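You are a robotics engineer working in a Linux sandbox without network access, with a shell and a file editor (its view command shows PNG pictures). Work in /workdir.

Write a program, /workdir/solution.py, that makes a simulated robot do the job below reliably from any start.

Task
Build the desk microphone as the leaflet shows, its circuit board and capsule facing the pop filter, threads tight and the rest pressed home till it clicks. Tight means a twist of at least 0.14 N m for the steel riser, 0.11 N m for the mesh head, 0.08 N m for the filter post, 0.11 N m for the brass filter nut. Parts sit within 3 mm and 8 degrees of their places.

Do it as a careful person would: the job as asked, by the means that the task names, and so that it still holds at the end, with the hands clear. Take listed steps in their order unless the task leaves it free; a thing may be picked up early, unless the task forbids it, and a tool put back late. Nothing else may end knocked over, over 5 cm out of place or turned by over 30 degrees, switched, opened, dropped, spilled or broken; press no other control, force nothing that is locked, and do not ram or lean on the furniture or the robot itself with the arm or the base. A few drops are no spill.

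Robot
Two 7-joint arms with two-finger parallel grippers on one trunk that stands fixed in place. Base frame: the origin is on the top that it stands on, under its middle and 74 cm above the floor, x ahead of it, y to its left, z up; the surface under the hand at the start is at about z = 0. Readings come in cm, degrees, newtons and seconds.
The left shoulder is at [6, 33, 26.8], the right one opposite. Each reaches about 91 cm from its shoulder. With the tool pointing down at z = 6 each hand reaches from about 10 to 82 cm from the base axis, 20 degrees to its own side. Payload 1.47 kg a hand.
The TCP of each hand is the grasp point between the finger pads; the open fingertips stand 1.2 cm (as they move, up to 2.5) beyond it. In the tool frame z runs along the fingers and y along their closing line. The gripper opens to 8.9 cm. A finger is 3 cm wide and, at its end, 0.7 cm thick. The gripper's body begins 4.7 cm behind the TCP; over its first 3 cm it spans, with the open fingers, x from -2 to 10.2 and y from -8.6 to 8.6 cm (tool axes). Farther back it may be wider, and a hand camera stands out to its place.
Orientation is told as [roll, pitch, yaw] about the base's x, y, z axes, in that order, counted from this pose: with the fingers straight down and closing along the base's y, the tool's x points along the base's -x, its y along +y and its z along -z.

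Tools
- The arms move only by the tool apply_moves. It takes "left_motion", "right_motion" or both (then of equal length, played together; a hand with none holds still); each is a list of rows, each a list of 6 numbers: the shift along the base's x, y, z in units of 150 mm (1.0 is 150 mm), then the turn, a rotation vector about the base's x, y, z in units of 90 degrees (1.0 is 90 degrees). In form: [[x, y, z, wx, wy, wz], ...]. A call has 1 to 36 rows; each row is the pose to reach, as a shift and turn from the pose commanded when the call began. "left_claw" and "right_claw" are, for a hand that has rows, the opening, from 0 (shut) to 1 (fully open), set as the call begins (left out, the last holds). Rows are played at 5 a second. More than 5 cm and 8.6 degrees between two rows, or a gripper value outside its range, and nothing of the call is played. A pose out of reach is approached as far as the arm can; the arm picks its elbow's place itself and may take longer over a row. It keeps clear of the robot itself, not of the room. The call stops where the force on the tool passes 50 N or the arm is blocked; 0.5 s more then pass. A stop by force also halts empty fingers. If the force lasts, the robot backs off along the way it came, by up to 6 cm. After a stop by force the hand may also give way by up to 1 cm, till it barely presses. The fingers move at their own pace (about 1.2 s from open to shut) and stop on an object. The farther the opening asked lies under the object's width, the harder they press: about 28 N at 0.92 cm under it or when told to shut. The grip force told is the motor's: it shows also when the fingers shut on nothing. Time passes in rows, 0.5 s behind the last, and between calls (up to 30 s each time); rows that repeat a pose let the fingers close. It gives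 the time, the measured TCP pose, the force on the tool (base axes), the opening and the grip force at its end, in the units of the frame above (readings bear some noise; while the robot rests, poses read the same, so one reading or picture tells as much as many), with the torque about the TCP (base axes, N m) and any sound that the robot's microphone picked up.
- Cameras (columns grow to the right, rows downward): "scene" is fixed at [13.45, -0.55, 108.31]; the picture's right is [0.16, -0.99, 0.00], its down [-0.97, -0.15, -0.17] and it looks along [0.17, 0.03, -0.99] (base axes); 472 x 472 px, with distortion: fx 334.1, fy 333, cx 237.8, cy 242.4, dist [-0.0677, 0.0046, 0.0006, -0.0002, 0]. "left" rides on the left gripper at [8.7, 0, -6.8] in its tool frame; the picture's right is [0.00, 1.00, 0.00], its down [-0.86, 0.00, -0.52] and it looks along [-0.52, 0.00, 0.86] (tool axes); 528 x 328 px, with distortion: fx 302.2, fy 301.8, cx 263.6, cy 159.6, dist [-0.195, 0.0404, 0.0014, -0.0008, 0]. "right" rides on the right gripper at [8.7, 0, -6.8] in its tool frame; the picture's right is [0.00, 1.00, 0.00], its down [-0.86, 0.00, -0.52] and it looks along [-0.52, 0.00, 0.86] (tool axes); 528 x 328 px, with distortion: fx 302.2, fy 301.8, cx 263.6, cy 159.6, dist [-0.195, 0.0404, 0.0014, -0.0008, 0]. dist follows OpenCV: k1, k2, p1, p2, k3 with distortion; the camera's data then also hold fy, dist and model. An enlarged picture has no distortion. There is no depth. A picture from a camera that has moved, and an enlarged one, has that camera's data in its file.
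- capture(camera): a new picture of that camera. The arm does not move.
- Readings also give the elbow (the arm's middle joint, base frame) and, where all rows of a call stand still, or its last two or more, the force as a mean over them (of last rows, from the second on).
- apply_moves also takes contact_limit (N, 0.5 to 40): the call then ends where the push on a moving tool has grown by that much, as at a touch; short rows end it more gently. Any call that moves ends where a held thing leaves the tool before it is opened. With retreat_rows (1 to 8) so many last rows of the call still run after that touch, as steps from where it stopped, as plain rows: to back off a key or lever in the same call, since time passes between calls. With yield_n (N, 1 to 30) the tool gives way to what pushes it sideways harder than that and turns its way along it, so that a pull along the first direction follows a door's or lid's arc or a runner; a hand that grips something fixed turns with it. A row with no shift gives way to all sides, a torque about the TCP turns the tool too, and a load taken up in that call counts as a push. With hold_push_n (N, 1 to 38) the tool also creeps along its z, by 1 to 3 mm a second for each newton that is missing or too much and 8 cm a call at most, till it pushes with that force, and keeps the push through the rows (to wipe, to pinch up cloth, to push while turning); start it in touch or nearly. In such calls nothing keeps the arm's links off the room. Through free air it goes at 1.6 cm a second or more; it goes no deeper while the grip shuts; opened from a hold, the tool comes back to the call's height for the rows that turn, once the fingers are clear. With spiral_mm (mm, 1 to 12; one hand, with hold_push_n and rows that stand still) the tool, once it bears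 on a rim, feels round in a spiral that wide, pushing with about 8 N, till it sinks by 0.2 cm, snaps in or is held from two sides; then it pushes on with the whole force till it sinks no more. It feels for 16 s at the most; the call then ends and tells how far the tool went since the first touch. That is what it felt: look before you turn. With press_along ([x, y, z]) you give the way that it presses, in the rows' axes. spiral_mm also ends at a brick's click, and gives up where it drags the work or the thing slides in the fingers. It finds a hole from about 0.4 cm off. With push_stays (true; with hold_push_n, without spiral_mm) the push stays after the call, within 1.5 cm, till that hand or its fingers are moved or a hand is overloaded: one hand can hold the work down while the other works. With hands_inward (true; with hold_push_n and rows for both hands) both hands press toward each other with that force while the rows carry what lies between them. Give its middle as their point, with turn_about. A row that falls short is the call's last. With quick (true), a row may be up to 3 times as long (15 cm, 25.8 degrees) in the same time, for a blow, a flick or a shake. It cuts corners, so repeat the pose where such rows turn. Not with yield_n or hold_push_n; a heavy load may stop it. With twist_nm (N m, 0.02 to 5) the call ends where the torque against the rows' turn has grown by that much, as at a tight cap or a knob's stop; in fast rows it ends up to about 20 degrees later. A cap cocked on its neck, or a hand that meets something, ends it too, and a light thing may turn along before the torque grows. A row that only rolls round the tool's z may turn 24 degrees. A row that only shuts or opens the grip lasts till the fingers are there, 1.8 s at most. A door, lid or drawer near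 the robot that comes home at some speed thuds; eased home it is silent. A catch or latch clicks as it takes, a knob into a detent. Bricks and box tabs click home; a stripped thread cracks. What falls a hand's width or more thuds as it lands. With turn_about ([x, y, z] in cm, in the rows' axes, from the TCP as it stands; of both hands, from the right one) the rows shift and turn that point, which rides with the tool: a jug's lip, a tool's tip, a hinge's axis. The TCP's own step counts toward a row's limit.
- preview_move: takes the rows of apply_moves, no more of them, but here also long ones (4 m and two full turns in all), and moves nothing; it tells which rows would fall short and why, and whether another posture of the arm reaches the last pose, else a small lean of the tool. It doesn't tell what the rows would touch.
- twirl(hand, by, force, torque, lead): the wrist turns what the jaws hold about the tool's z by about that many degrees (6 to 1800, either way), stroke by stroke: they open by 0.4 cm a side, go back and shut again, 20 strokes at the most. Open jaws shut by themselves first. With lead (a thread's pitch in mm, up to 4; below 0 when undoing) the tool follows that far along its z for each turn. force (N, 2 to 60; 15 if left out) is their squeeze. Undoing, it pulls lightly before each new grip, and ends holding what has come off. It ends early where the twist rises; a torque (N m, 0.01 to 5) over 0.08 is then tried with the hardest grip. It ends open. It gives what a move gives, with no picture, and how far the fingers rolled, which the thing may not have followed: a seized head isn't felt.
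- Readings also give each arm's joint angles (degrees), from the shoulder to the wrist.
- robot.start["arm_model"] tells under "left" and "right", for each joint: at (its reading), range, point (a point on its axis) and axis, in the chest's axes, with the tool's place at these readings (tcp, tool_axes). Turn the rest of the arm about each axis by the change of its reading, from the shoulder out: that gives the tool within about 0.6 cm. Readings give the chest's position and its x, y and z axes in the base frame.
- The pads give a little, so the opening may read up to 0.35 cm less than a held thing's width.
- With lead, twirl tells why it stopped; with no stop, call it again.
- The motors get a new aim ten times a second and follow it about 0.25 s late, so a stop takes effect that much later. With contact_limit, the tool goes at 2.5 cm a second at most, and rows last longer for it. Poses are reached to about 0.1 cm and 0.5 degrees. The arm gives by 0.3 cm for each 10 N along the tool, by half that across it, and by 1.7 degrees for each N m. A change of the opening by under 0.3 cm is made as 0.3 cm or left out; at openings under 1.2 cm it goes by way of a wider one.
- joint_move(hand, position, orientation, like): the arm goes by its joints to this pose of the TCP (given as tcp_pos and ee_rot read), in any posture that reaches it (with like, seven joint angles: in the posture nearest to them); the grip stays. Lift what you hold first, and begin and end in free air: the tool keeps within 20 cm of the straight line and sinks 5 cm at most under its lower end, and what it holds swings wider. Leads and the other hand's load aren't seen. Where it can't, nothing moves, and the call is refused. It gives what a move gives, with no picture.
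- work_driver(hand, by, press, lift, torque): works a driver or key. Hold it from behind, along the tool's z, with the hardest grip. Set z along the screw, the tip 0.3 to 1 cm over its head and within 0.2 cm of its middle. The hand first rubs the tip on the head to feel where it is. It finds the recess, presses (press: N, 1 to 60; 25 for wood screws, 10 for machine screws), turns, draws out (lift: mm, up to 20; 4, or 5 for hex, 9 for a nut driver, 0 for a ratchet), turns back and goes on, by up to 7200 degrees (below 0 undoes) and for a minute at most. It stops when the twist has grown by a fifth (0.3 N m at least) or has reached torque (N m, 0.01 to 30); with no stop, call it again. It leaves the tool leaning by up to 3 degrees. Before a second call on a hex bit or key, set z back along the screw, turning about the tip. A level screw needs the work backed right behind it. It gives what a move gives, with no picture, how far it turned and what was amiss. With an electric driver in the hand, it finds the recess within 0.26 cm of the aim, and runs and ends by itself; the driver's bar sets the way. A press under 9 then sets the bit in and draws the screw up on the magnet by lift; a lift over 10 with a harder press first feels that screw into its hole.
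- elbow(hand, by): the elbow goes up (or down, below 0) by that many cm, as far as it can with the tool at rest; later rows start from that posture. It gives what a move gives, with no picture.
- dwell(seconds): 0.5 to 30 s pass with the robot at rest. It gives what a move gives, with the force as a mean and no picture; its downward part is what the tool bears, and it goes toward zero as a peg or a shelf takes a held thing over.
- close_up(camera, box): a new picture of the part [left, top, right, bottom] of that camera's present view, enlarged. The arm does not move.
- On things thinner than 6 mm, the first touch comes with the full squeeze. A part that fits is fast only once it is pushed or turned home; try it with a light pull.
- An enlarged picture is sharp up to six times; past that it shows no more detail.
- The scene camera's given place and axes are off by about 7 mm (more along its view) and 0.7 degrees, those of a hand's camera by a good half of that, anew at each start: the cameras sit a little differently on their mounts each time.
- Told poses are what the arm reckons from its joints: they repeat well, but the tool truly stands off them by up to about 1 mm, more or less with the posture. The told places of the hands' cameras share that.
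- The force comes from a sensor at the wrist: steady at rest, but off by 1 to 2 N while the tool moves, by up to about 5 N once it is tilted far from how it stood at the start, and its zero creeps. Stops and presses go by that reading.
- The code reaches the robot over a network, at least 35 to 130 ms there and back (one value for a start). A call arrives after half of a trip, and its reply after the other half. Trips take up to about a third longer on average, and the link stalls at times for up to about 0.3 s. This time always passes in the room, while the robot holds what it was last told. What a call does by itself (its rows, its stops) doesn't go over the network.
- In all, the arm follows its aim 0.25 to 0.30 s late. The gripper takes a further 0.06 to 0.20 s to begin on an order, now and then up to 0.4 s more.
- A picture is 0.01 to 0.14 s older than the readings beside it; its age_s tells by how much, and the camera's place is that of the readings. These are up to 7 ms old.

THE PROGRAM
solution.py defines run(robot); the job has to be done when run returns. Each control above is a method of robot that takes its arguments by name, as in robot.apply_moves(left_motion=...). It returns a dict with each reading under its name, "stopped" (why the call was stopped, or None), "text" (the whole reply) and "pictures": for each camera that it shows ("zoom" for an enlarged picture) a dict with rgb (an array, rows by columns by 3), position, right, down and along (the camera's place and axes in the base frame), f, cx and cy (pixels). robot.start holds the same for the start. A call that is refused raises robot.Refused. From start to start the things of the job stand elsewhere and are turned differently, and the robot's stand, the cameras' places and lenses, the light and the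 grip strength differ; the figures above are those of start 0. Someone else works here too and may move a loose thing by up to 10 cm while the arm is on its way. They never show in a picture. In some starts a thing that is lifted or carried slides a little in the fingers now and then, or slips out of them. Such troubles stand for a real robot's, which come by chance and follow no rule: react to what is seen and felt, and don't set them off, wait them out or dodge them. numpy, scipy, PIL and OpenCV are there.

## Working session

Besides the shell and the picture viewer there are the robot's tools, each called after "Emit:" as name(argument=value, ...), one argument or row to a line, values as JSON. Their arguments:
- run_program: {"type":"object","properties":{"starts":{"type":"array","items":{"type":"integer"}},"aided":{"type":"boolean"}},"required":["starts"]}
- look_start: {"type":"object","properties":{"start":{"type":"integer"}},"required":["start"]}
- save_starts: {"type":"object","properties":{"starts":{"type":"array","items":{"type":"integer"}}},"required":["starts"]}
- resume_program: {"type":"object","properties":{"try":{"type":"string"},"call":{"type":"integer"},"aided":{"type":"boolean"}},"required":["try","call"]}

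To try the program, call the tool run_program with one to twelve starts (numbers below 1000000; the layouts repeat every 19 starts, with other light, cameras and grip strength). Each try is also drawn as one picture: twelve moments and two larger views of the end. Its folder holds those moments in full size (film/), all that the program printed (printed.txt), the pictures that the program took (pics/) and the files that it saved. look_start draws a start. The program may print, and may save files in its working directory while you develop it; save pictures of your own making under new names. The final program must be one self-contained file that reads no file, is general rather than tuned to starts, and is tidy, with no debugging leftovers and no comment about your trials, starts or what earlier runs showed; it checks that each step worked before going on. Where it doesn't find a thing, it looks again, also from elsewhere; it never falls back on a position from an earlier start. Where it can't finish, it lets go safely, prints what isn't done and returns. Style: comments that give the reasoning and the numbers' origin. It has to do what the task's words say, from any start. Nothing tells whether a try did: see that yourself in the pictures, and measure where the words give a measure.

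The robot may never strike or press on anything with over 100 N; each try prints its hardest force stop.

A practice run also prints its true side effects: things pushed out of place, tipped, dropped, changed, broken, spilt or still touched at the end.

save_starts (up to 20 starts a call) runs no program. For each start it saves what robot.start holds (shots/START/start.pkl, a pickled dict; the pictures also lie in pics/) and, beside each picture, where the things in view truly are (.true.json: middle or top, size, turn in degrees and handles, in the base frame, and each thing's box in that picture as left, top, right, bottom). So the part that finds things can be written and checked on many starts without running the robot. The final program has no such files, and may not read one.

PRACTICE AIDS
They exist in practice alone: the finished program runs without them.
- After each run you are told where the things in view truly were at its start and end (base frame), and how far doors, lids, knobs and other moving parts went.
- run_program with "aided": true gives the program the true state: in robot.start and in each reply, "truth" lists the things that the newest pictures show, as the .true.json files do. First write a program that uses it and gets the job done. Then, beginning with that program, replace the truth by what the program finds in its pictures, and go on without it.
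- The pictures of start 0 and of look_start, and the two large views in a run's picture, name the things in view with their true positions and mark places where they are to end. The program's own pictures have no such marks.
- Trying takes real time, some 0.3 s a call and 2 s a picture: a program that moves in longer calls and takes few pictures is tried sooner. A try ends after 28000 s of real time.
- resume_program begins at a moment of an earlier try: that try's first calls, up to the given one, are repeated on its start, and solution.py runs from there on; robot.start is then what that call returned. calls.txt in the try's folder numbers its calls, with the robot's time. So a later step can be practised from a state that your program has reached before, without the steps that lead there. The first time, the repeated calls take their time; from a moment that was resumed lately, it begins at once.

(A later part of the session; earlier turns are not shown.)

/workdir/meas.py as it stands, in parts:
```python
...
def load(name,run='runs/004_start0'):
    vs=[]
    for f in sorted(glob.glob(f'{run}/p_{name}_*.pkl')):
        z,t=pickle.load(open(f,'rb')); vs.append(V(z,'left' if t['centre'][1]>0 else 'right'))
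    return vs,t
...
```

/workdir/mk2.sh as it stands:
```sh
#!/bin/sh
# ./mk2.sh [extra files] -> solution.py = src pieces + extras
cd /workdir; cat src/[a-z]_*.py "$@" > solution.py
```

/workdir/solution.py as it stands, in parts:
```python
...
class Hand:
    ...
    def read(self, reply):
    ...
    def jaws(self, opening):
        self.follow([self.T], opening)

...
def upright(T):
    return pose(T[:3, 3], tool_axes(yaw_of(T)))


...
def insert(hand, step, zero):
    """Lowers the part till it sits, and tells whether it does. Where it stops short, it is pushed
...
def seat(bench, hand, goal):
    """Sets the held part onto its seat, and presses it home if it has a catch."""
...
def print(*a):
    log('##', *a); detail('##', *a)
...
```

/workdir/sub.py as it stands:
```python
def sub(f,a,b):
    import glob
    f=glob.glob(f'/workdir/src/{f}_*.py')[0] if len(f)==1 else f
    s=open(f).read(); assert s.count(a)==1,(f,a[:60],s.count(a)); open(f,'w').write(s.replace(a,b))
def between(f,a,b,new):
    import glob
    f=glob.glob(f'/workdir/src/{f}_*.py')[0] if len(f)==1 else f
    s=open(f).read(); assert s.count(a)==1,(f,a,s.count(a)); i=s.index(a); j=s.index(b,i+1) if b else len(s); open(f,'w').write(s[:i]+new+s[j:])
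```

```bash
cd /workdir; cat src/n_run.py src/c_parts.py
```

```text
# ======================================================================================
# The job.
# ======================================================================================
def hindrances(bench, part):
    """The part itself, and then the parts near it or near its seat, the nearest first."""
    places = np.array([part.centre(), apply(bench.foot.T, [*STEPS[part.name].xy, 0])])
    spans = {other: cdist([other.centre()], places).min() - other.height for other in bench.loose if other.T is not None}
    return sorted((other for other in spans if spans[other] < 18), key=lambda other: (other is not part, spans[other]))


def locate(bench, part):
    bench.search()
    for needed in (bench.foot, part):
        if needed.T is None:
            raise GiveUp(f"the {needed.name} can't be found")


def set_aside(bench, part):
    """Puts a part down on a free spot, upright if it can be turned on the way. Returns whether there is a way to."""
    locate(bench, part)
    for wary, grips in product((25, 5)[:1 + bool(part.shunned)], (next_grips, shifting_grips)):
        plan = plan_taking(bench, part, grips, bench_goals, wary)
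        if plan:
            take(bench, plan)
            put_down(bench, plan.hand)
            return True
    return False


def advance(bench, part, cleared):
    """Does the next thing that the part needs: it is built in, or turned upright, or room is made for that."""
    if part.T is None and resume_on_seat(bench, part):
        return None
    locate(bench, part)
    ready = part.tilt() < 5
    plan = plan_taking(bench, part, next_grips, seat_goals if ready else bench_goals)
    if plan:
        take(bench, plan)
        return (build_in if ready else put_down)(bench, plan.hand)
    for other in hindrances(bench, part):
        if cleared.count(other) < (3 if other is part else 1) and set_aside(bench, other):
            return cleared.append(other)
        if bench.look_round(part.centre()):
            return None
    raise GiveUp(f'there is no way to take the {part.name}')


def shut_in(bench):
    """The parts that the growing microphone would leave no room to take."""
    later, found = copy.copy(bench), []
    later.foot, later.loose, later.seats = copy.copy(bench.foot), list(bench.loose), {}
    for part in bench.loose:
        if part.T is not None and later.seats and np.linalg.norm(part.centre() - bench.foot.centre()) < 22 \
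                and not plan_taking(later, part, next_grips, bench_goals):
            found.append(part)
        later.built_in(part)
    return found


def attempt(bench, action, *arguments):
    """Does something, beginning with both hands empty. Returns whether it went through."""
    try:
        for hand in bench.hands:
            if hand.load:
                put_down(bench, hand)
        action(bench, *arguments)
        return True
    except Setback as setback:
        print(f'Setback: {setback}.')
        return False


def work_on(bench, part):
    cleared = []
    for _ in range(20):
        attempt(bench, advance, part, cleared)
        if part in bench.seats:
            return
    raise GiveUp(f'the {part.name} could not be built in')


def leave(bench):
    """Sets down whatever is still held, and takes both hands away."""
    for hand in bench.hands:
        with suppress(Setback):
            if hand.load:
                lower(hand, hand.height)
                let_go(hand, hand.load, 1.6)
        with suppress(Setback):
            bench.park(hand)


def run(robot):
    bench = Bench(robot)
    try:
        bench.survey()
        bench.search()
        for part in shut_in(bench) if bench.foot.T is not None else ():
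            any(attempt(bench, set_aside, part) for _ in range(6))
        for part in list(bench.loose):
            work_on(bench, part)
    except (GiveUp, Setback) as reason:
        print(f'Not done: {reason}. Not built in: {", ".join(part.name for part in bench.loose)}.')
    finally:
        leave(bench)
# ======================================================================================
# The kit. All sizes were measured in enlarged pictures of the parts. A part's z is its
# axis as built in, and its origin is the middle of its underside.
# ======================================================================================
POST_XY = (7.8, 5.62)       # the small stud, from the big one, in the foot's axes
PLATE = 1.6                 # the height of the foot's plate; its rounded edge shows 0.2 lower
LETTERING = box((-0.1, 4.2), (-4.95, -3.5), (1.3, PLATE))       # the white name on it
FACING_X = rot(Y, 90)       # lays a disc's axis along x

SOLIDS = {
    'foot': [Prism(rounded([(-3.5, -2.8, 2.7), (7.5, -3.0, 2.5), (8.0, 5.5, 2.0), (-3.1, 2.8, 3.1)]),
                   0.35, PLATE - 0.2),
             Lathe([(0, 1.4), (0.5, 1.5), (0.5, 2.6), (0.4, 2.7), (0, 2.7)], unseen=(1, 2)),
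             Lathe([(0, 1.4), (0.3, 1.5), (0.3, 2.32), (0.23, 2.4), (0, 2.4)], pose([*POST_XY, 0]),
                   unseen=(1, 2))],
    'riser': [Lathe([(0.6, 0), (1.1, 0), (1.1, 4), (0.6, 4), (0.6, 4.85), (0.45, 5), (0, 5), (0, 1.3),
                     (0.5, 1.3), (0.5, 0.1)], unseen=(8, 9))],
    'mount': [Lathe([(0, 0), (2.89, 0), (2.89, 1.48), (2.6, 1.48), (2.3, 1.0), (2.3, 2.49), (1.98, 2.49),
                     (1.98, 1.6), (0, 1.6)], unseen=(4,))],
    'frame': [Lathe([(0, 0), (1.8, 0), (1.95, 0.15), (1.95, 2), (1.7, 2), (1.7, 2.35), (1.57, 2.5), (0, 2.5)]),
              box((-0.4, 0.4), (1.1, 1.58), (2.5, 6.6)), box((-0.4, 0.4), (-1.58, -1.1), (2.5, 6.6))],
    'board': [box((-0.08, 0.08), (-1.3, 1.3), (0, 4)), box((-0.79, 0.79), (-0.79, 0.79), (0, 0.7)),
              box((-0.63, 0.63), (-0.55, 0.55), (0.7, 0.95)), box((-0.34, 0.34), (-0.59, 0.59), (2.35, 3.7))],
    'sleeve': [Lathe([(1.73, 0), (2.04, 0), (2.04, 5), (1.73, 5)])],
    'deck': [Lathe([(0, 0), (1.7, 0), (1.7, 0.4), (2, 0.4), (2, 0.7), (1.65, 0.7), (1.65, 1.83), (1.5, 2),
                    (0.3, 2), (0.3, 2.7), (0.22, 2.8), (0, 2.8)], unseen=(2, 8, 9))],
    'capsule': [Lathe([(0.39, 0), (0.9, 0), (0.9, 0.91), (0, 0.91), (0, 0.8), (0.31, 0.8), (0.31, 0.1)],
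                      unseen=(5, 6)),
                Lathe([(0, -0.46), (1.28, -0.46), (1.37, -0.37), (1.37, 0.37), (1.28, 0.46), (0, 0.46)],
                      pose([0, 0, 2.45], FACING_X))],
    'ring': [Lathe([(1.69, 0), (2.1, 0), (2.1, 0.6), (1.69, 0.6)])],
    'head': [Lathe([(1.72, 0), (2.03, 0), (2.03, 0.91), (2.03, 4.79), (1.93, 5.19), (1.34, 5.5), (0, 5.5),
                    (0, 5.1), (1.72, 4.9)], unseen=(8,))],
    'post': [Lathe([(0, 0), (1.38, 0), (1.38, 1.05), (0.65, 1.05), (0.65, 12.15), (0.25, 12.15), (0.25, 14.33),
                    (0.18, 14.4), (0, 14.4)], unseen=(6,))],
    'filter': [box((-1.09, 1.09), (-7.8, 1.1), (0, 1)),
               Lathe([(0, -0.05), (2.8, -0.05), (2.8, -0.3), (3.33, -0.3), (3.33, 0.3), (2.8, 0.3), (2.8, 0.05),
                      (0, 0.05)], pose([0, -5.62, 4.38], FACING_X)),
               Lathe([(0.3, 0.9), (0.31, 0.9), (0.31, 1)], unseen=(0, 1))],
    'nut': [Lathe([(0.365, 0), (0.76, 0), (0.76, 0.37), (1.04, 0.37), (1.04, 1.4), (0.27, 1.4), (0.27, 0.1)],
                  unseen=(2,))],
}
ORDER = list(SOLIDS)        # as the leaflet's steps 1 to 13

# Parts that aren't round, with the turns about their own z in which they can lie.
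ROLLS = {'foot': (), 'frame': range(0, 180, 30), 'board': (0, 90), 'capsule': (0, 90), 'filter': (0, 180)}
PERIOD = {'frame': 180, 'board': 180, 'capsule': 180}       # these look the same after half a turn
SPIN = 10                                                   # round parts are tried in turns this far apart
EITHER_END = ('sleeve', 'ring')                             # plain tubes: either end may be up

# A coloured part's hue (see Colours), and the least share of its outline that shows it.
HUES = {'mount': ('red', 0.01), 'board': ('green', 0.15), 'sleeve': ('blue', 0.15), 'deck': ('orange', 0.2),
        'capsule': ('yellow', 0.03), 'ring': ('red', 0.12), 'nut': ('yellow', 0.1)}


class Part:
    """A part of the kit: its shape, the ways in which it can rest, and where it was last seen."""

    def __init__(self, name):
        self.name, self.solids = name, SOLIDS[name]
        self.T = None           # its pose; None while it is missing
        self.merit = 0.0        # how well a picture showed it there
        self.last_seen = 40 * X     # where to begin looking for it; None once it has been sought in vain
        self.vacated = []       # where it has been expected in vain
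        self.shunned = []       # the (hand, pose) of grips on it that have failed
        self.upsets = 0         # how often taking it was given up since something had moved
        self.corners = np.vstack([apply(s.place, s.corners()) for s in self.solids] + [np.zeros(3)])    # the foot has pads
        low, high = self.corners.min(0), self.corners.max(0)
        self.middle, self.size, self.height = (low + high) / 2, np.linalg.norm(high - low), high[2]
        grid = np.mgrid[tuple(slice(a + 0.01, b, 0.12) for a, b in zip(low, high))].reshape(3, -1).T
        filled = grid[np.any([s.contains(apply(inv(s.place), grid)) for s in self.solids], 0)]
        self.balance = filled.mean(0)
        self.points = np.vstack([apply(s.place, s.surface()) for s in self.solids] + [filled])
        # One of them in each 0.5 cm cube stands for it when the hand's room is checked.
        self.cloud = self.points[np.unique(np.floor(self.points / 0.5), axis=0, return_index=True)[1]]
        self.rests = [np.eye(3)] + [R for roll in ROLLS.get(name, (0,)) for R in self.rests_at(roll)]

    def rests_at(self, roll):
        """It can rest on each side of its convex outline that has its balance point above it."""
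        turn = rot(Z, roll)
        hull = cv2.convexHull((self.corners @ turn.T)[:, ::2].astype(np.float32))[:, 0]
        balance = (turn @ self.balance)[::2]
        for a, b in zip(hull, np.roll(hull, -1, 0)):
            along = unit(b - a)
            tilt = np.degrees(np.arctan2(along[1], along[0])) % 360
            rise = abs((balance - a) @ (along[::-1] * [1, -1]))
            # It has to stand a tip of 4 degrees; of 10 if it is upside down, where it could fall any way.
            steady = min((balance - a) @ along, (b - balance) @ along) > (0.07 if tilt < 179 else 0.17) * rise
            if steady and 5 < tilt < (170 if self.name in EITHER_END else 180.5) and (tilt < 179 or roll == 0):
                yield rot(Y, tilt) @ turn

    def resting(self, R, at):
        """Its pose when it rests, turned by R, with its middle above the point at."""
        p = at - R @ self.middle
        return pose([p[0], p[1], at[2] - (self.corners @ R[2]).min()], R)

    def righted(self, T):
        """A plain tube that is upside down counts as upright."""
        return T @ pose(self.height * Z, rot(X, 180)) if self.name in EITHER_END and T[2, 2] < -0.5 else T

    def centre(self, T=None):
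        return apply(self.T if T is None else T, self.middle)

    def tilt(self):
        return angle_between(self.T[:3, 2], Z)

    def floor(self):
        """The height of what it rests on: the bench, or the foot's plate."""
        return PLATE * (apply(self.T, self.corners)[:, 2].min() > PLATE / 2)

    def spins(self):
        """The turns about its own axis that leave it as it was."""
        step = PERIOD.get(self.name, 360 if self.name in ROLLS else SPIN)
        return [pose(R=rot(Z, angle)) for angle in range(0, 360, step)]

    def lose(self, near=None):
        if near is None:
            near = self.centre()
            self.vacated.append(near)
        self.last_seen, self.T = near, None
```

```bash
cd /workdir; grep -n -A32 "^Step = " src/*.py | cut -c1-190; cat spy.py
```

```text
src/k_plan.py:9:Step = namedtuple('Step', 'xy home sits rim sight width tips')
src/k_plan.py-10-MAIN = (0, 0)
src/k_plan.py-11-STEPS = {
src/k_plan.py-12-    'riser': Step(MAIN, 1.6, 2.15, 2.7, 5.3, 2.2, 1.5),
src/k_plan.py-13-    'mount': Step(MAIN, 5.62, 5.75, 6.6, 10.8, 4.6, 1.6),
src/k_plan.py-14-    'frame': Step(MAIN, 7.27, 7.38, 8.11, 13.6, 3.2, 2.7),
src/k_plan.py-15-    'board': Step(MAIN, 9.77, 9.77, 13.87, 16.9, 1.6, 0.2),
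src/k_plan.py-16-    'sleeve': Step(MAIN, 9.27, 9.27, 13.87, 18.9, 4.04, 2.5),
src/k_plan.py-17-    'deck': Step(MAIN, 13.87, 14.0, 14.27, 19.3, 3.28, 0.85),
src/k_plan.py-18-    'capsule': Step(MAIN, 15.87, 16.0, 16.67, 19.7, 0.9, 1.2),
src/k_plan.py-19-    'ring': Step(MAIN, 14.57, 14.57, 19.7, 21.2, 4.16, 0.12),
src/k_plan.py-20-    'head': Step(MAIN, 15.17, 15.5, 19.7, 22.2, 4.0, 2.5),
src/k_plan.py-21-    'post': Step(POST_XY, 1.6, 1.95, 2.4, 6.8, 1.35, 9.9),
src/k_plan.py-22-    'filter': Step(POST_XY, 13.75, 13.75, 16.0, 21.5, 0.56, 3.9),
src/k_plan.py-23-    'nut': Step(POST_XY, 14.9, 15.4, 16.0, 18.7, 2.0, 0.55),
src/k_plan.py-24-}
src/k_plan.py-25-SNAPS = ('mount', 'frame', 'deck', 'capsule')       # the other plain parts have no catch, and lie home by their weight
src/k_plan.py-26-
src/k_plan.py-27-# turn: degrees till it seats;  stroke: the longest one;  rate: N m for each degree from there on (all felt by hand);
src/k_plan.py-28-# tight: the task's twist;  goal: the twist aimed at, half as much again, which is about what the fingers can bear.
src/k_plan.py-29-Thread = namedtuple('Thread', 'turn stroke rate tight goal')
src/k_plan.py-30-THREADS = {'riser': Thread(1060, 150, 0.01, 0.14, 0.2), 'head': Thread(1060, 150, 0.02, 0.11, 0.18),
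src/k_plan.py-31-           'post': Thread(1060, 150, 0.01, 0.08, 0.18), 'nut': Thread(2160, 60, 0.015, 0.11, 0.16)}
src/k_plan.py-32-
src/k_plan.py-33-# Where a part that is out of upright is taken to be turned: a stretch of even width near its balance point.
src/k_plan.py-34-WAISTS = {'riser': (0, 0, 2.6), 'mount': (0, 0, 0.9), 'frame': (0, 0, 1.25), 'board': (0, 0, 2.8),
src/k_plan.py-35-          'sleeve': (0, 0, 2.5), 'deck': (0, 0, 1.2), 'capsule': (0, 0, 2.45), 'ring': (0, 0, 0.3),
src/k_plan.py-36-          'head': (0, 0, 3.0), 'post': (0, 0, 5.0), 'filter': (0, -5.62, 4.38), 'nut': (0, 0, 0.9)}
src/k_plan.py-37-STEEPEST = 66           # degrees of the tool's pitch on the bench; at 68 its cable guard touches
src/k_plan.py-38-LEAST_SLACK = 0.8       # cm by which the jaws are at least wider than a part as they pass it
src/k_plan.py-39-
src/k_plan.py-40-# A way to take a part: the tool's pose, the opening on the part, the part's axes when it is put down again.
src/k_plan.py-41-Grip = namedtuple('Grip', 'T width R merit')


# ---------------- development only ----------------
import pickle, sys, time, traceback, os, builtins
np.set_printoptions(precision=2, suppress=True, linewidth=200)
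class S: truth = {}; n = 0; t = 0; views = []; bench = None; stack = []; seen = {}
def log(*a):
    with open('log.txt', 'a') as f: builtins.print(f'[{S.n} {S.t:.0f}s]', *a, file=f)
def detail(*a):
    with open('detail.txt', 'a') as f: builtins.print(f'[{S.n} {S.t:.0f}s]', *a, file=f)
def print(*a):
    log('##', *a); detail('##', *a)
def _name(t):
    return t['name'].split()[-1]
class Spy:
    def __init__(self, robot):
        self.r, self.start, self.Refused = robot, robot.start, robot.Refused
    def __getattr__(self, name):
        f = getattr(self.r, name)
        def g(**k):
            S.n += 1
            try: r = f(**k)
            except self.Refused as e:
                detail(name, 'REFUSED', e); raise
            S.t = r.get('time_s', S.t)
            if r.get('truth'):
                S.truth = {_name(t): t for t in r['truth']}
                for n, t in S.truth.items():
                    old = S.seen.get(n); S.seen[n] = t
                    busy = S.bench and (n == getattr(S, 'part', None) and any(x in S.stack for x in ('build_in', 'put_down', 'resume_on_seat')))
                    if old and 'centre' in t and not busy and np.linalg.norm(np.subtract(t['centre'], old['centre'])) > 0.35:
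                        log('   MOVES', n, old['centre'], '->', t['centre'], 'tilt', t.get('tilt'), '/'.join(S.stack))
            if name in ('apply_moves', 'joint_move', 'dwell'):
                side = k.get('hand') or ('left' if 'left_motion' in k else 'right' if 'right_motion' in k else S.side); S.side = side
                opts = {a: (round(b, 2) if isinstance(b, float) else b) for a, b in k.items() if not a.endswith('motion') and a not in ('position', 'orientation', 'like', 'hand')}
                t = S.truth.get(getattr(S, 'part', None), {})
                heard = [l for l in r['text'].split('\n') if l.startswith('heard')]
                detail(S.stack[-1:] and S.stack[-1], name[0], side[0], len(k.get(side + '_motion', [])), opts, np.array(r[side + '_tcp_pos']), np.array(r[side + '_ee_rot']).round(1),
                       'F', np.array(r[side + '_contact_force']).round(1), 'tz', r[side + '_torque'][2], 'w', r[side + '_width'], '|', t.get('centre'), t.get('yaw'), t.get('tilt'), (r['stopped'] or '')[:70], *heard, *([f"pf {[(S.truth[n]['yaw'], S.truth[n]['tilt']) for n in ('post', 'filter') if n in S.truth]}"] if getattr(S, 'part', None) == 'nut' else []))
                if heard and 'snap' not in heard[0]: log('   HEARD', *heard, '/'.join(S.stack))
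                if r['stopped'] and not ({'contact_limit', 'twist_nm', 'spiral_mm'} & set(k)): log('   STOP', r['stopped'][:120], '/'.join(S.stack))
            if name == 'preview_move' and 'fall short' in r['text']: detail('preview', r['text'][-200:])
            return r
        return g
def err(part, T, R=None):
    t = S.truth.get(part.name)
    if t is None or T is None: return 'no truth'
    d = part.centre(T) - t['centre']
    if R is not None: d = d @ R
    s = f"{d} tilt {angle_between(T[:3, 2], Z):.1f}/{t.get('tilt', 0)}"
    if part.name in ROLLS and t.get('tilt', 0) < 20: s += f" yaw {wrap(heading(T[:3, 0]) - t['yaw'], PERIOD.get(part.name, 360)):.1f}"
    return s
def spy_on(owner, name, before=None, after=None):
    f = globals()[name] if owner is None else getattr(owner, name)
    def g(*a, **k):
        S.stack.append(name)
        try:
            pre = before(*a) if before else None
            r = f(*a, **k)
            if after: after(r, pre, *a)
            return r
        finally: S.stack.pop()
    if owner is None: globals()[name] = g
    else: setattr(owner, name, g)
_view = Hand.view
def view(self, points=None, margin=1.0):
    v = _view(self, points, margin); b = S.bench
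    S.views.append(dict(n=S.n, tag='/'.join(S.stack), side=self.side, jpg=cv2.imencode('.png', v.rgb)[1], f=v.focal, c=v.centre, dist=v.dist, T=self.T, mount=self.mount, cast=self.cast, opening=self.opening, q=self.q,
                        truth=S.truth, part=getattr(S, 'part', None), load=self.load and (self.load.part.name, *self.load[1:]), poses={p.name: p.T for p in [b.foot] + b.loose}, seats={p.name: s for p, s in b.seats.items()}))
    return v
Hand.view = view
def _take(bench, plan):
    S.part = plan.part.name
    log('TAKE', plan.part.name, plan.hand.side, plan.grips.__name__, 'at', plan.grip.T[:3, 3].round(1), 'yaw %.0f lean %.0f' % (yaw_of(plan.grip.T), angle_between(plan.grip.T[:3, 2], -Z)), 'w %.2f/%.2f' % (plan.grip.width, plan.opening))
spy_on(None, 'take', _take, lambda r, pre, b, p: log('   taken w', p.hand.opening, err(p.part, p.hand.T @ p.hand.load.G, p.hand.T[:3, :3])))
spy_on(Bench, 'confirm', None, lambda r, pre, b, h, p, riv: log('   confirm', p.name, r, len(riv), '%.2f' % p.merit, err(p, p.T, h.T[:3, :3])))
spy_on(Bench, 'identify', None, lambda r, pre, b, h, parts, o, at, *a: None if len(a) > 1 else log('   identify', at.round(0)[:2], r and f'{r.name} {r.merit:.2f} {err(r, r.T)}'))
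spy_on(Hand, 'calibrate', None, lambda r, pre, h: log('   calibrate', h.side, r, (inv(TOLD_MOUNT) @ h.mount)[:3, 3], rotvec(inv(TOLD_MOUNT) @ h.mount), h.cast))
spy_on(None, 'measure_foot', None, lambda r, pre, b, h: log('   foot %.2f' % r, err(b.foot, b.foot.T, h.T[:3, :3])))
spy_on(None, 'measure_held', lambda h, *a: err(h.load.part, h.T @ h.load.G, h.T[:3, :3]), lambda r, pre, h, *a: log('   held %.2f' % r, pre, '->', err(h.load.part, h.T @ h.load.G, h.T[:3, :3])))
def _target(r, pre, b, h, step):
    t = S.truth.get('foot')
    if t: log('   target %.2f' % r[1], (apply(r[0], [*step.xy, 0]) - (np.multiply(t['centre'], [1, 1, 0]) + rot(Z, t['yaw']) @ [step.xy[0] - 1.9, step.xy[1] - 1.0, 0])) @ h.T[:3, :3])
spy_on(None, 'measure_target', None, _target)
spy_on(None, 'insert', lambda h, s, z: S.n, lambda r, pre, h, s, z: log('   inserted', r, 'in', S.n - pre, 'calls; z %.2f' % ((h.T @ h.load.G)[2, 3] - s.sits), err(h.load.part, h.T @ h.load.G, h.T[:3, :3])))
def _built(r, pre, b, h):
    t = S.truth.get(S.part, {}); p = [p for p in b.seats if p.name == S.part][0]
    log('   BUILT', S.part, err(p, b.foot.T @ b.seats[p]))
spy_on(None, 'make_fast', None, lambda r, pre, b, h, g: _built(r, pre, b, h))
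spy_on(None, 'build_in')
spy_on(None, 'take_on_seat', lambda b, h, p: setattr(S, 'part', p.name), lambda r, pre, b, h, p: log('   ON SEAT', p.name, r, S.truth.get(p.name, {}).get('centre')))
spy_on(None, 'put_down', None, lambda r, pre, b, h: log('   put down', [err(p, p.T) + str(p.T is not None and p.centre().round(0)) for p in b.loose if p.name == S.part]))
for _n in ('resume_on_seat', 'carry', 'square_filter', 'aim', 'press', 'let_go', 'snap_in'): spy_on(None, _n)
for _n in ('look', 'search', 'withdraw', 'park'): spy_on(Bench, _n)
spy_on(None, 'shut_in', None, lambda r, pre, b: log('   shut in', [p.name for p in r]))
spy_on(None, 'press', None, lambda r, pre, h, z: r or log('   NO CLICK'))
spy_on(Wrench, 'tighten', None, lambda r, pre, w: log('   turned', w.part.name, round(w.total), 'twist %.3f' % r))
spy_on(None, 'measure_seated', None, lambda r, pre, b, h, p, *a: log('   seated', p.name, r and round(r, 1)))
for _n in ('run_down', 'draw_up', 'regrip', 'back_off'): spy_on(Wrench, _n)
def _fe(r, pre, b, h):
    t, f = S.truth.get('filter'), S.truth.get('foot')
    log('   filter_error %.1f' % r, t and f and (wrap(t['yaw'] - f['yaw']), t['tilt']))
spy_on(None, 'filter_error', None, _fe)
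def _survey(r, pre, b): np.save('clutter.npy', b.clutter.filled)
spy_on(Bench, 'survey', None, _survey)
spy_on(Bench, 'look_round', None, lambda r, pre, b, p: r and (log('   LOOKED ROUND', p.round()), np.save('clutter.npy', b.clutter.filled)))
def final():
    f = S.seen.get('foot'); out = []
    if not f: return
    R = rot(Z, f['yaw']); o = np.multiply(f['centre'], [1, 1, 0]) - R @ [1.9, 1.0, 0]
    for name, step in STEPS.items():
        t = S.seen.get(name)
        if t is None: out.append(name + ':unseen'); continue
        d = (np.array(t['centre']) - o) @ R - Part(name).middle - [*step.xy, step.home]
        out.append(f"{name} {d.round(1)} t{t['tilt']}" + (f" y{wrap(t['yaw'] - f['yaw'], PERIOD.get(name, 360)):.0f}" if name in ROLLS else ''))
    log('FINAL', '; '.join(out))
_init = Bench.__init__
def init(self, robot):
    _init(self, robot); S.bench = self
Bench.__init__ = init
_run = run
def run(robot):
    t0 = time.time()
    try: _run(Spy(robot))
    except Exception: log('CRASH', traceback.format_exc()[-1500:])
    try: final()
    except Exception: log(traceback.format_exc()[-500:])
    pickle.dump(S.views, open('views.pkl', 'wb'))
    log('END real %.0f s cpu %.0f s' % (time.time() - t0, time.process_time()), len(S.views), 'views')
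```

```bash
cd /workdir; grep -n -B6 -A3 "blocked" runs/052_start85/detail.txt | cut -c1-330 | head -60
```

```text
grep: runs/052_start85/detail.txt: No such file or directory
```

```bash
cd /workdir; ls runs | tail -15; ls -d runs/*start85* runs/*start104*; for d in runs/05*_start85 runs/05*_start104; do grep -n -B3 -A2 "blocked" $d/detail.txt | cut -c1-330 | head -30; done
```

```text
050_start86
050_start87
051_start84
052_start104
052_start105
052_start106
052_start88
052_start89
052_start90
052_start91
052_start92
052_start93
052_start94
052_start98
052_start99
runs/050_start85
runs/052_start104
501-[800 1440s] insert a r 6 {'hold_push_n': 4.5} [ 15.28 -13.76  20.32] [  -0.1    0.  -141.3] F [-1.  -1.   5.4] tz -0.01 w 4.05 | [15.3, -13.7, 18.2] -41.0 0 
502-[801 1441s] insert a r 3 {} [ 15.28 -13.76  20.32] [  -0.1    0.  -141.3] F [-1.1 -1.1  5.5] tz 0.0 w 4.05 | [15.3, -13.7, 18.2] -41.0 0 
503-[802 1442s] build_in a r 3 {} [ 15.27 -13.85  20.32] [  -0.3    0.2 -141.3] F [-0.1  1.8 -2.1] tz 0.0 w 4.05 | [15.3, -13.8, 18.2] -41.0 0 
504:[803 1448s] run_down a r 26 {'hold_push_n': 3, 'twist_nm': 0.05} [ 15.29 -13.83  20.27] [-0.5 -0.3 71.8] F [-0.3  1.   0.9] tz -0.03 w 4.05 | [15.3, -13.8, 18.2] 172.0 0 stopped in row 26 (right hand): the arm was blocked (arm near the robo
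505-[803 1448s] ## Setback: the right arm didn't get to where it was sent.
506-[804 1450s] withdraw a r 1 {'right_claw': 0.59} [ 15.3  -13.83  20.26] [-0.5 -0.3 71.9] F [-0.2  0.3  0.7] tz -0.01 w 5.24 | [15.3, -13.7, 18.2] 172.0 0 
```

```bash
cd /workdir; ls runs/052_start104; grep -n "blocked" runs/052_start104/calls.txt | cut -c1-600; sed -n 505,540p runs/052_start104/detail.txt | cut -c1-220; grep -n -A48 "^def seat_postures" src/k_plan.py
```

```text
calls.txt
clutter.npy
detail.txt
film
film.png
log.txt
pics
printed.txt
solution.py
views.pkl
[803 1448s] ## Setback: the right arm didn't get to where it was sent.
[804 1450s] withdraw a r 1 {'right_claw': 0.59} [ 15.3  -13.83  20.26] [-0.5 -0.3 71.9] F [-0.2  0.3  0.7] tz -0.01 w 5.24 | [15.3, -13.7, 18.2] 172.0 0 
[806 1452s] withdraw a r 7 {} [ 21.97 -13.87  36.06] [ 0.   0.2 71.9] F [0.  0.5 0.4] tz -0.01 w 5.24 | [15.2, -13.7, 18.2] 173.0 0 
[807 1456s] park j r 0 {} [-22.71 -73.93  40.8 ] [ 0.   0.  54.9] F [-0.3  0.5  0.8] tz 0.0 w 5.24 | [15.2, -13.7, 18.2] 173.0 0 
[808 1457s] resume_on_seat a l 1 {'left_claw': 1.0} [-22.62  73.93  40.78] [ -0.1   0.  -55.2] F [0.1 0.7 0.2] tz 0.02 w 8.87 | [15.2, -13.7, 18.2] 173.0 0 
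[809 1466s] resume_on_seat j l 0 {} [ 22.01 -13.8   36.04] [   0.1    0.  -121.3] F [0.1 1.  0.4] tz 0.03 w 8.87 | [15.2, -13.7, 18.2] 173.0 0 
[811 1468s] resume_on_seat a l 6 {'left_claw': 0.56} [ 15.31 -13.7   28.48] [   0.1    0.1 -121.3] F [0.  0.7 0.5] tz 0.02 w 4.96 | [15.2, -13.7, 18.2] 173.0 0 
[814 1469s] take_on_seat a l 1 {} [ 15.22 -13.68  28.51] [   0.1    0.  -121.3] F [0.  0.9 0.4] tz 0.02 w 4.96 | [15.2, -13.7, 18.2] 173.0 0 
[815 1473s] take_on_seat a l 17 {'contact_limit': 5} [ 15.28 -13.51  20.28] [   0.2   -0.3 -121.3] F [0.1 0.7 0.5] tz 0.04 w 4.96 | [15.2, -13.7, 18.2] 173.0 0 
[816 1475s] take_on_seat a l 1 {'left_claw': 0.0} [ 15.31 -13.52  20.31] [   0.2   -0.3 -121.3] F [0.1 0.4 0.7] tz 0.03 w 4.08 | [15.2, -13.7, 18.2] 173.0 0 
[817 1476s] resume_on_seat a l 9 {'contact_limit': 5} [ 15.31 -13.51  20.31] [   0.2   -0.3 -121.3] F [0.  0.4 0.7] tz 0.02 w 4.08 | [15.2, -13.7, 18.2] 173.0 0 stopped in row 4 (left hand): the force on the tool changed
[818 1477s] resume_on_seat a l 3 {} [ 15.31 -13.5   20.31] [   0.2   -0.4 -121.3] F [0.1 0.2 0.4] tz 0.03 w 4.08 | [15.2, -13.7, 18.2] 173.0 0 
[819 1484s] run_down a l 26 {'hold_push_n': 3, 'twist_nm': 0.05} [ 15.27 -13.77  20.27] [ 0.1  0.2 88.4] F [ 0.6 -3.   2.4] tz 0.04 w 4.08 | [15.3, -13.7, 18.1] 23.0 0 
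[820 1485s] run_down a l 3 {} [ 15.27 -13.85  20.26] [ 0.2 -0.1 88.4] F [0.7 0.7 3.8] tz 0.03 w 4.08 | [15.3, -13.7, 18.1] 23.0 0 
[821 1486s] regrip a l 1 {'left_claw': 0.57} [ 15.22 -13.83  20.12] [ 0.2 -0.1 88.9] F [0.  0.9 0.2] tz 0.02 w 5.08 | [15.2, -13.7, 18.1] 23.0 0 
[822 1489s] regrip a l 11 {} [ 15.31 -13.6   20.25] [   0.1    0.  -121.4] F [0.  0.7 0.2] tz 0.02 w 5.08 | [15.2, -13.7, 18.1] 23.0 0 
[823 1491s] regrip a l 1 {'left_claw': 0.0} [ 15.3  -13.6   20.25] [   0.1    0.  -121.5] F [0.1 0.8 0.5] tz 0.02 w 4.05 | [15.2, -13.7, 18.1] 23.0 0 
[824 1494s] run_down a l 9 {'hold_push_n': 3, 'twist_nm': 0.15} [ 15.2  -13.72  20.21] [ 0.   0.1 88.7] F [ 0.3 -1.1  2.8] tz 0.0 w 4.05 | [15.2, -13.7, 18.1] -126.0 0 
[825 1495s] regrip a l 1 {'left_claw': 0.57} [ 15.2  -13.64  20.08] [ 0.1 -0.1 88.7] F [-0.1  0.8  0.2] tz 0.01 w 5.03 | [15.2, -13.7, 18.1] -126.0 0 
[826 1498s] regrip a l 11 {} [ 15.24 -13.66  20.25] [   0.1    0.1 -121.3] F [0.  0.7 0.5] tz 0.02 w 5.03 | [15.2, -13.7, 18.1] -126.0 0 
[827 1500s] regrip a l 1 {'left_claw': 0.0} [ 15.24 -13.66  20.26] [   0.1    0.1 -121.3] F [-0.1  0.7  0.2] tz 0.02 w 4.08 | [15.2, -13.7, 18.1] -126.0 0 
[828 1502s] run_down a l 9 {'hold_push_n': 3, 'twist_nm': 0.15} [ 15.26 -13.62  20.22] [ 0.1  0.3 88.5] F [-0.6 -1.5  2.2] tz 0.02 w 4.08 | [15.2, -13.7, 18.1] 83.0 0 
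[829 1503s] regrip a l 1 {'left_claw': 0.57} [ 15.29 -13.54  20.02] [ 0.  -0.2 88.5] F [-0.4  0.9  0.4] tz 0.03 w 5.08 | [15.2, -13.7, 18.1] 83.0 0 
[830 1506s] regrip a l 11 {} [ 15.26 -13.66  20.27] [   0.1    0.3 -121.4] F [-0.1  0.8  0.2] tz 0.02 w 5.08 | [15.2, -13.7, 18.1] 83.0 0 
[831 1508s] regrip a l 1 {'left_claw': 0.0} [ 15.26 -13.66  20.28] [   0.1    0.3 -121.1] F [-0.2  0.8  0.4] tz 0.02 w 4.08 | [15.2, -13.7, 18.1] 83.0 0 
[832 1510s] run_down a l 9 {'hold_push_n': 3, 'twist_nm': 0.15} [ 15.22 -13.63  20.24] [ 0.1  0.4 88.4] F [ 0.4 -0.6  3.3] tz 0.04 w 4.08 | [15.2, -13.7, 18.0] -67.0 0 
[833 1512s] regrip a l 1 {'left_claw': 0.57} [ 15.22 -13.56  20.09] [ 0.1  0.4 88.5] F [-0.1  0.4  0.4] tz 0.02 w 5.08 | [15.2, -13.7, 18.0] -67.0 0 
[834 1514s] regrip a l 11 {} [ 15.21 -13.69  20.16] [  -0.1    0.  -121.2] F [-0.1  0.7  0.3] tz 0.02 w 5.08 | [15.2, -13.7, 18.0] -67.0 0 
[835 1516s] regrip a l 1 {'left_claw': 0.0} [ 15.22 -13.69  20.17] [  -0.1    0.  -121.2] F [0.2 0.5 0.4] tz 0.02 w 4.05 | [15.2, -13.7, 18.0] -67.0 0 
[836 1518s] run_down a l 9 {'hold_push_n': 3, 'twist_nm': 0.15} [ 15.24 -13.58  20.11] [-0.1  0.2 88.7] F [-0.3 -1.9  2.5] tz 0.02 w 4.05 | [15.2, -13.7, 18.0] 143.0 0 
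[837 1520s] regrip a l 1 {'left_claw': 0.57} [ 15.25 -13.54  19.94] [-0.1 -0.4 88.6] F [-0.3  0.7  0. ] tz 0.03 w 5.03 | [15.2, -13.7, 18.0] 142.0 0 
[838 1523s] regrip a l 11 {} [ 15.27 -13.63  20.16] [  -0.1    0.4 -121. ] F [-0.4  0.6  0.2] tz 0.02 w 5.03 | [15.2, -13.7, 18.0] 142.0 0 
[839 1525s] regrip a l 1 {'left_claw': 0.0} [ 15.27 -13.64  20.17] [  -0.1    0.4 -121. ] F [-0.1  0.7  0.4] tz 0.03 w 4.08 | [15.2, -13.7, 18.0] 142.0 0 
[840 1532s] run_down a l 27 {'hold_push_n': 3, 'twist_nm': 0.05} [ 15.26 -13.68  20.12] [-0.1  0.3 88.5] F [-0.6 -1.3  3. ] tz 0.03 w 4.08 | [15.3, -13.7, 17.9] -8.0 0 
[841 1533s] regrip a l 1 {'left_claw': 0.57} [ 15.29 -13.59  20.  ] [-0.1  0.3 88.5] F [-0.3  0.6  0.6] tz 0.03 w 5.08 | [15.2, -13.7, 17.9] -9.0 0 
[842 1536s] regrip a l 11 {} [ 15.26 -13.63  20.06] [  -0.1    0.  -121.3] F [-0.1  0.5  0.2] tz 0.02 w 5.08 | [15.2, -13.7, 17.9] -9.0 0 
147:def seat_postures(bench, hand, part):
148-    """The ways in which this hand can build in a part that it holds as it should, each with the posture to begin in."""
149-    things = bench.things(hand, [part])
150-    for goal in seat_goals(bench, hand, Load(part, inv(hold_of(part.name)), STEPS[part.name].width, np.eye(3))):
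151-        for q in hand.postures(goal[0]):
152-            if traced(hand.chain, q, goal[1:], things) is not None:
153-                yield goal, q
154-
155-
156-def bench_goals(bench, hand, load):
157-    """The ways to put the held part down, on free spots from which it can be taken further."""
158-    part, things = load.part, bench.things(hand, [load.part])
159-    low = things[things[:, 2] < 25]
160-    spots = np.mgrid[20:57:3.0, -45:46:3.0, 0:1].reshape(3, -1).T
161-    free = ((cdist(spots[:, :2], low[:, :2]) - low[:, 3]).min(1) - part.size / 2).clip(max=7)
162-    if np.allclose(load.R, part.T[:3, :3]):     # it is taken only to be somewhere else
163-        free[np.linalg.norm(spots - part.centre(), axis=1) < 7] = 0
164-    # The spot should suit this arm, and the one that is to take the part on to the foot.
165-    onward = np.array([each.strain(spots) + each.strain(bench.foot.T[:3, 3]) + 100 * (not any(seat_postures(bench, each, part)))
166-                       for each in bench.hands])
167-    cost = (hand.strain(spots) + onward.min(0) - free + 0.05 * np.linalg.norm(spots - part.centre(), axis=1)
168-            + 0.3 * (22 - np.linalg.norm(spots - bench.foot.centre(), axis=1)).clip(min=0))
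169-    shape, tried = hand_shape(load.width + 1.6), []
170-
171-    def suits(rest, builder):
172-        T, trial = rest @ inv(load.G), copy.copy(part)
173-        trial.T = part.righted(rest)
174-        return gap(T, shape, things) > 1.0 and hand.postures(T) and any(
175-            gap(then.T, hand_shape(then.width + 1.6), things) > 1.0 and builder.postures(then.T) for then in next_grips(trial))
176-
177-    for k in np.argsort(cost):
178-        if free[k] < 1.5 or len(tried) >= 12 or any(np.linalg.norm(spots[k] - spot) < 6 for spot in tried):
179-            continue
180-        tried.append(spots[k])
181-        # A hand that leans far keeps clear of its joints' limits when it points across the arm.
182-        outward = heading(spots[k] - hand.chain.shoulder)
183-        rests = sorted((part.resting(rot(Z, yaw) @ load.R, spots[k]) for yaw in range(0, 360, 20)),
184-                       key=lambda rest: abs(abs(wrap(yaw_of(rest @ inv(load.G)) - outward)) - 80))
185-        for rest in islice((rest for rest in rests if suits(rest, bench.hands[onward[:, k].argmin()])), 6):
186-            yield [shifted(rest, 2.5 * Z) @ inv(load.G), rest @ inv(load.G)]
187-
188-
189-def routes(bench, chain, start, end, bends, long_way):
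190-    """Ways from start to end, bent aside by the two bends where those are in tight places. The hand is upright while it
191-    travels. Those come first that stay low till they are beside the foot, since a fall from there does no harm."""
192-    lifts = (4, 8, 13, 19, 26, 33)[int(max(angle_between(T[:3, 2], -Z) for T in (start, end)) > 10):]
193-    climbs = [(lift, True) for lift in lifts if lift < 14 and start[2, 3] + lift < end[2, 3] - 4]
194-    for lift, stay_low in climbs + [(lift, False) for lift in lifts]:
195-        A = shifted(start, Z * lift + bends[0])
```

```bash
cd /workdir; cp -r src /tmp/src_052; cat > /tmp/t.py <<'EOF'
from sub import sub
sub('m', """    over = hand.T
    allowed = min(0.25, 0.4 * (step.rim - step.sits))       # the deck's rim is only 0.27 cm over its seat
""", """    over, is_filter = hand.T, hand.load.part.name == 'filter'
    # The deck's rim is only 0.27 cm over its seat. The filter's long arm makes 0.4 cm of a slight swivel in the jaws.
    allowed = 0.7 if is_filter else min(0.25, 0.4 * (step.rim - step.sits))
""")
sub('m', """        if stuck and hand.load.part.name == 'filter':       # the spiral's 8 N would swivel it in the jaws
""", """        if stuck and is_filter:     # the spiral's 8 N would swivel it
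""")
EOF
python3 -c "import sys; sys.path.insert(0,'.'); exec(open('/tmp/t.py').read())"; ./mk2.sh; python3 -c "
import ast,sys
src=open('solution.py').read(); t=ast.parse(src)
names={n.id for n in ast.walk(t) if isinstance(n,ast.Name) and isinstance(n.ctx,ast.Load)}|{n.attr for n in ast.walk(t) if isinstance(n,ast.Attribute) and isinstance(n.ctx,ast.Load)}
for n in ast.walk(t):
    if isinstance(n,(ast.Import,ast.ImportFrom)):
        for a in n.names:
            if (a.asname or a.name) not in names: print('unused import',a.name)
    if isinstance(n,(ast.FunctionDef,ast.ClassDef)) and n.name not in names and not n.name.startswith('__'): print('unused def',n.name)
    if isinstance(n,ast.Name) and isinstance(n.ctx,ast.Store) and n.id not in names and n.id!='_': print('unused name',n.id,n.lineno)
    if isinstance(n,ast.Attribute) and isinstance(n.ctx,ast.Store) and n.attr not in names: print('unused attr',n.attr,n.lineno)
print(len(src.splitlines()), max(map(len,src.splitlines())))
"; grep -nE "open\(|np\.load|np\.save|pickle|truth|imwrite|print\(" solution.py; grep -niE "#.*(start|trial|run |tried|earlier)" solution.py; sed -n 1,40p solution.py
```

```text
unused def run
2328 130
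2133:        print(f'Not done: the filter stands {error:.0f} degrees askew.')
2292:        print(f'Setback: {setback}.')
2326:        print(f'Not done: {reason}. Not built in: {", ".join(part.name for part in bench.loose)}.')
308:SPIN = 10                                                   # round parts are tried in turns this far apart
import copy
from collections import namedtuple
from contextlib import suppress
from itertools import islice, product

import cv2
import numpy as np
from scipy.ndimage import binary_dilation, binary_erosion
from scipy.spatial.distance import cdist
from scipy.spatial.transform import Rotation

# ======================================================================================
# Geometry. Lengths are in cm and angles in degrees; a pose is a 4 x 4 matrix.
# ======================================================================================
X, Y, Z = np.eye(3)
TOOL_DOWN = np.diag([-1.0, 1.0, -1.0])      # the tool's axes at [roll, pitch, yaw] = 0


def unit(v):
    v = np.asarray(v, float)
    return v / (np.linalg.norm(v, axis=-1, keepdims=True) + 1e-12)


def wrap(angle, period=360.0):
    return (angle + period / 2) % period - period / 2


def heading(v):
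    return np.degrees(np.arctan2(v[1], v[0]))


def level(angle):
    """The level unit vector with this heading."""
    return np.array([np.cos(np.radians(angle)), np.sin(np.radians(angle)), 0.0])


def rot(axis, angle=1.0):
    """The turn by angle about a unit axis; or by a rotation vector if angle is left out."""
    return cv2.Rodrigues(np.radians(np.asarray(axis, float) * angle))[0]
```

```bash
cd /workdir; cat > /tmp/t.py <<'EOF'
from sub import sub
sub('a', """import copy
from collections""", '''"""Builds the desk microphone in the leaflet's order.

The hand cameras are calibrated against the fingers, and every part is found by fitting its known shape to the edges
in their pictures. A part that lies on its side is first stood upright. It is then carried over the foot, measured
in the fingers, and lowered by feel. Each step has its own proof: a catch has to be heard, a thread has to bear its
twist at rest, and a part that only lies in its place has to be seen there. Whatever goes otherwise raises a Setback,
and the step is begun again from what is then seen. The last section, "The job", is the place to begin reading.
"""
import copy
from collections''')
EOF
python3 -c "import sys; sys.path.insert(0,'.'); exec(open('/tmp/t.py').read())"; ./mk2.sh; python3 -c "import solution"; head -12 solution.py
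```

```text
"""Builds the desk microphone in the leaflet's order.

The hand cameras are calibrated against the fingers, and every part is found by fitting its known shape to the edges
in their pictures. A part that lies on its side is first stood upright. It is then carried over the foot, measured
in the fingers, and lowered by feel. Each step has its own proof: a catch has to be heard, a thread has to bear its
twist at rest, and a part that only lies in its place has to be seen there. Whatever goes otherwise raises a Setback,
and the step is begun again from what is then seen. The last section, "The job", is the place to begin reading.
"""
import copy
from collections import namedtuple
from contextlib import suppress
from itertools import islice, product
```

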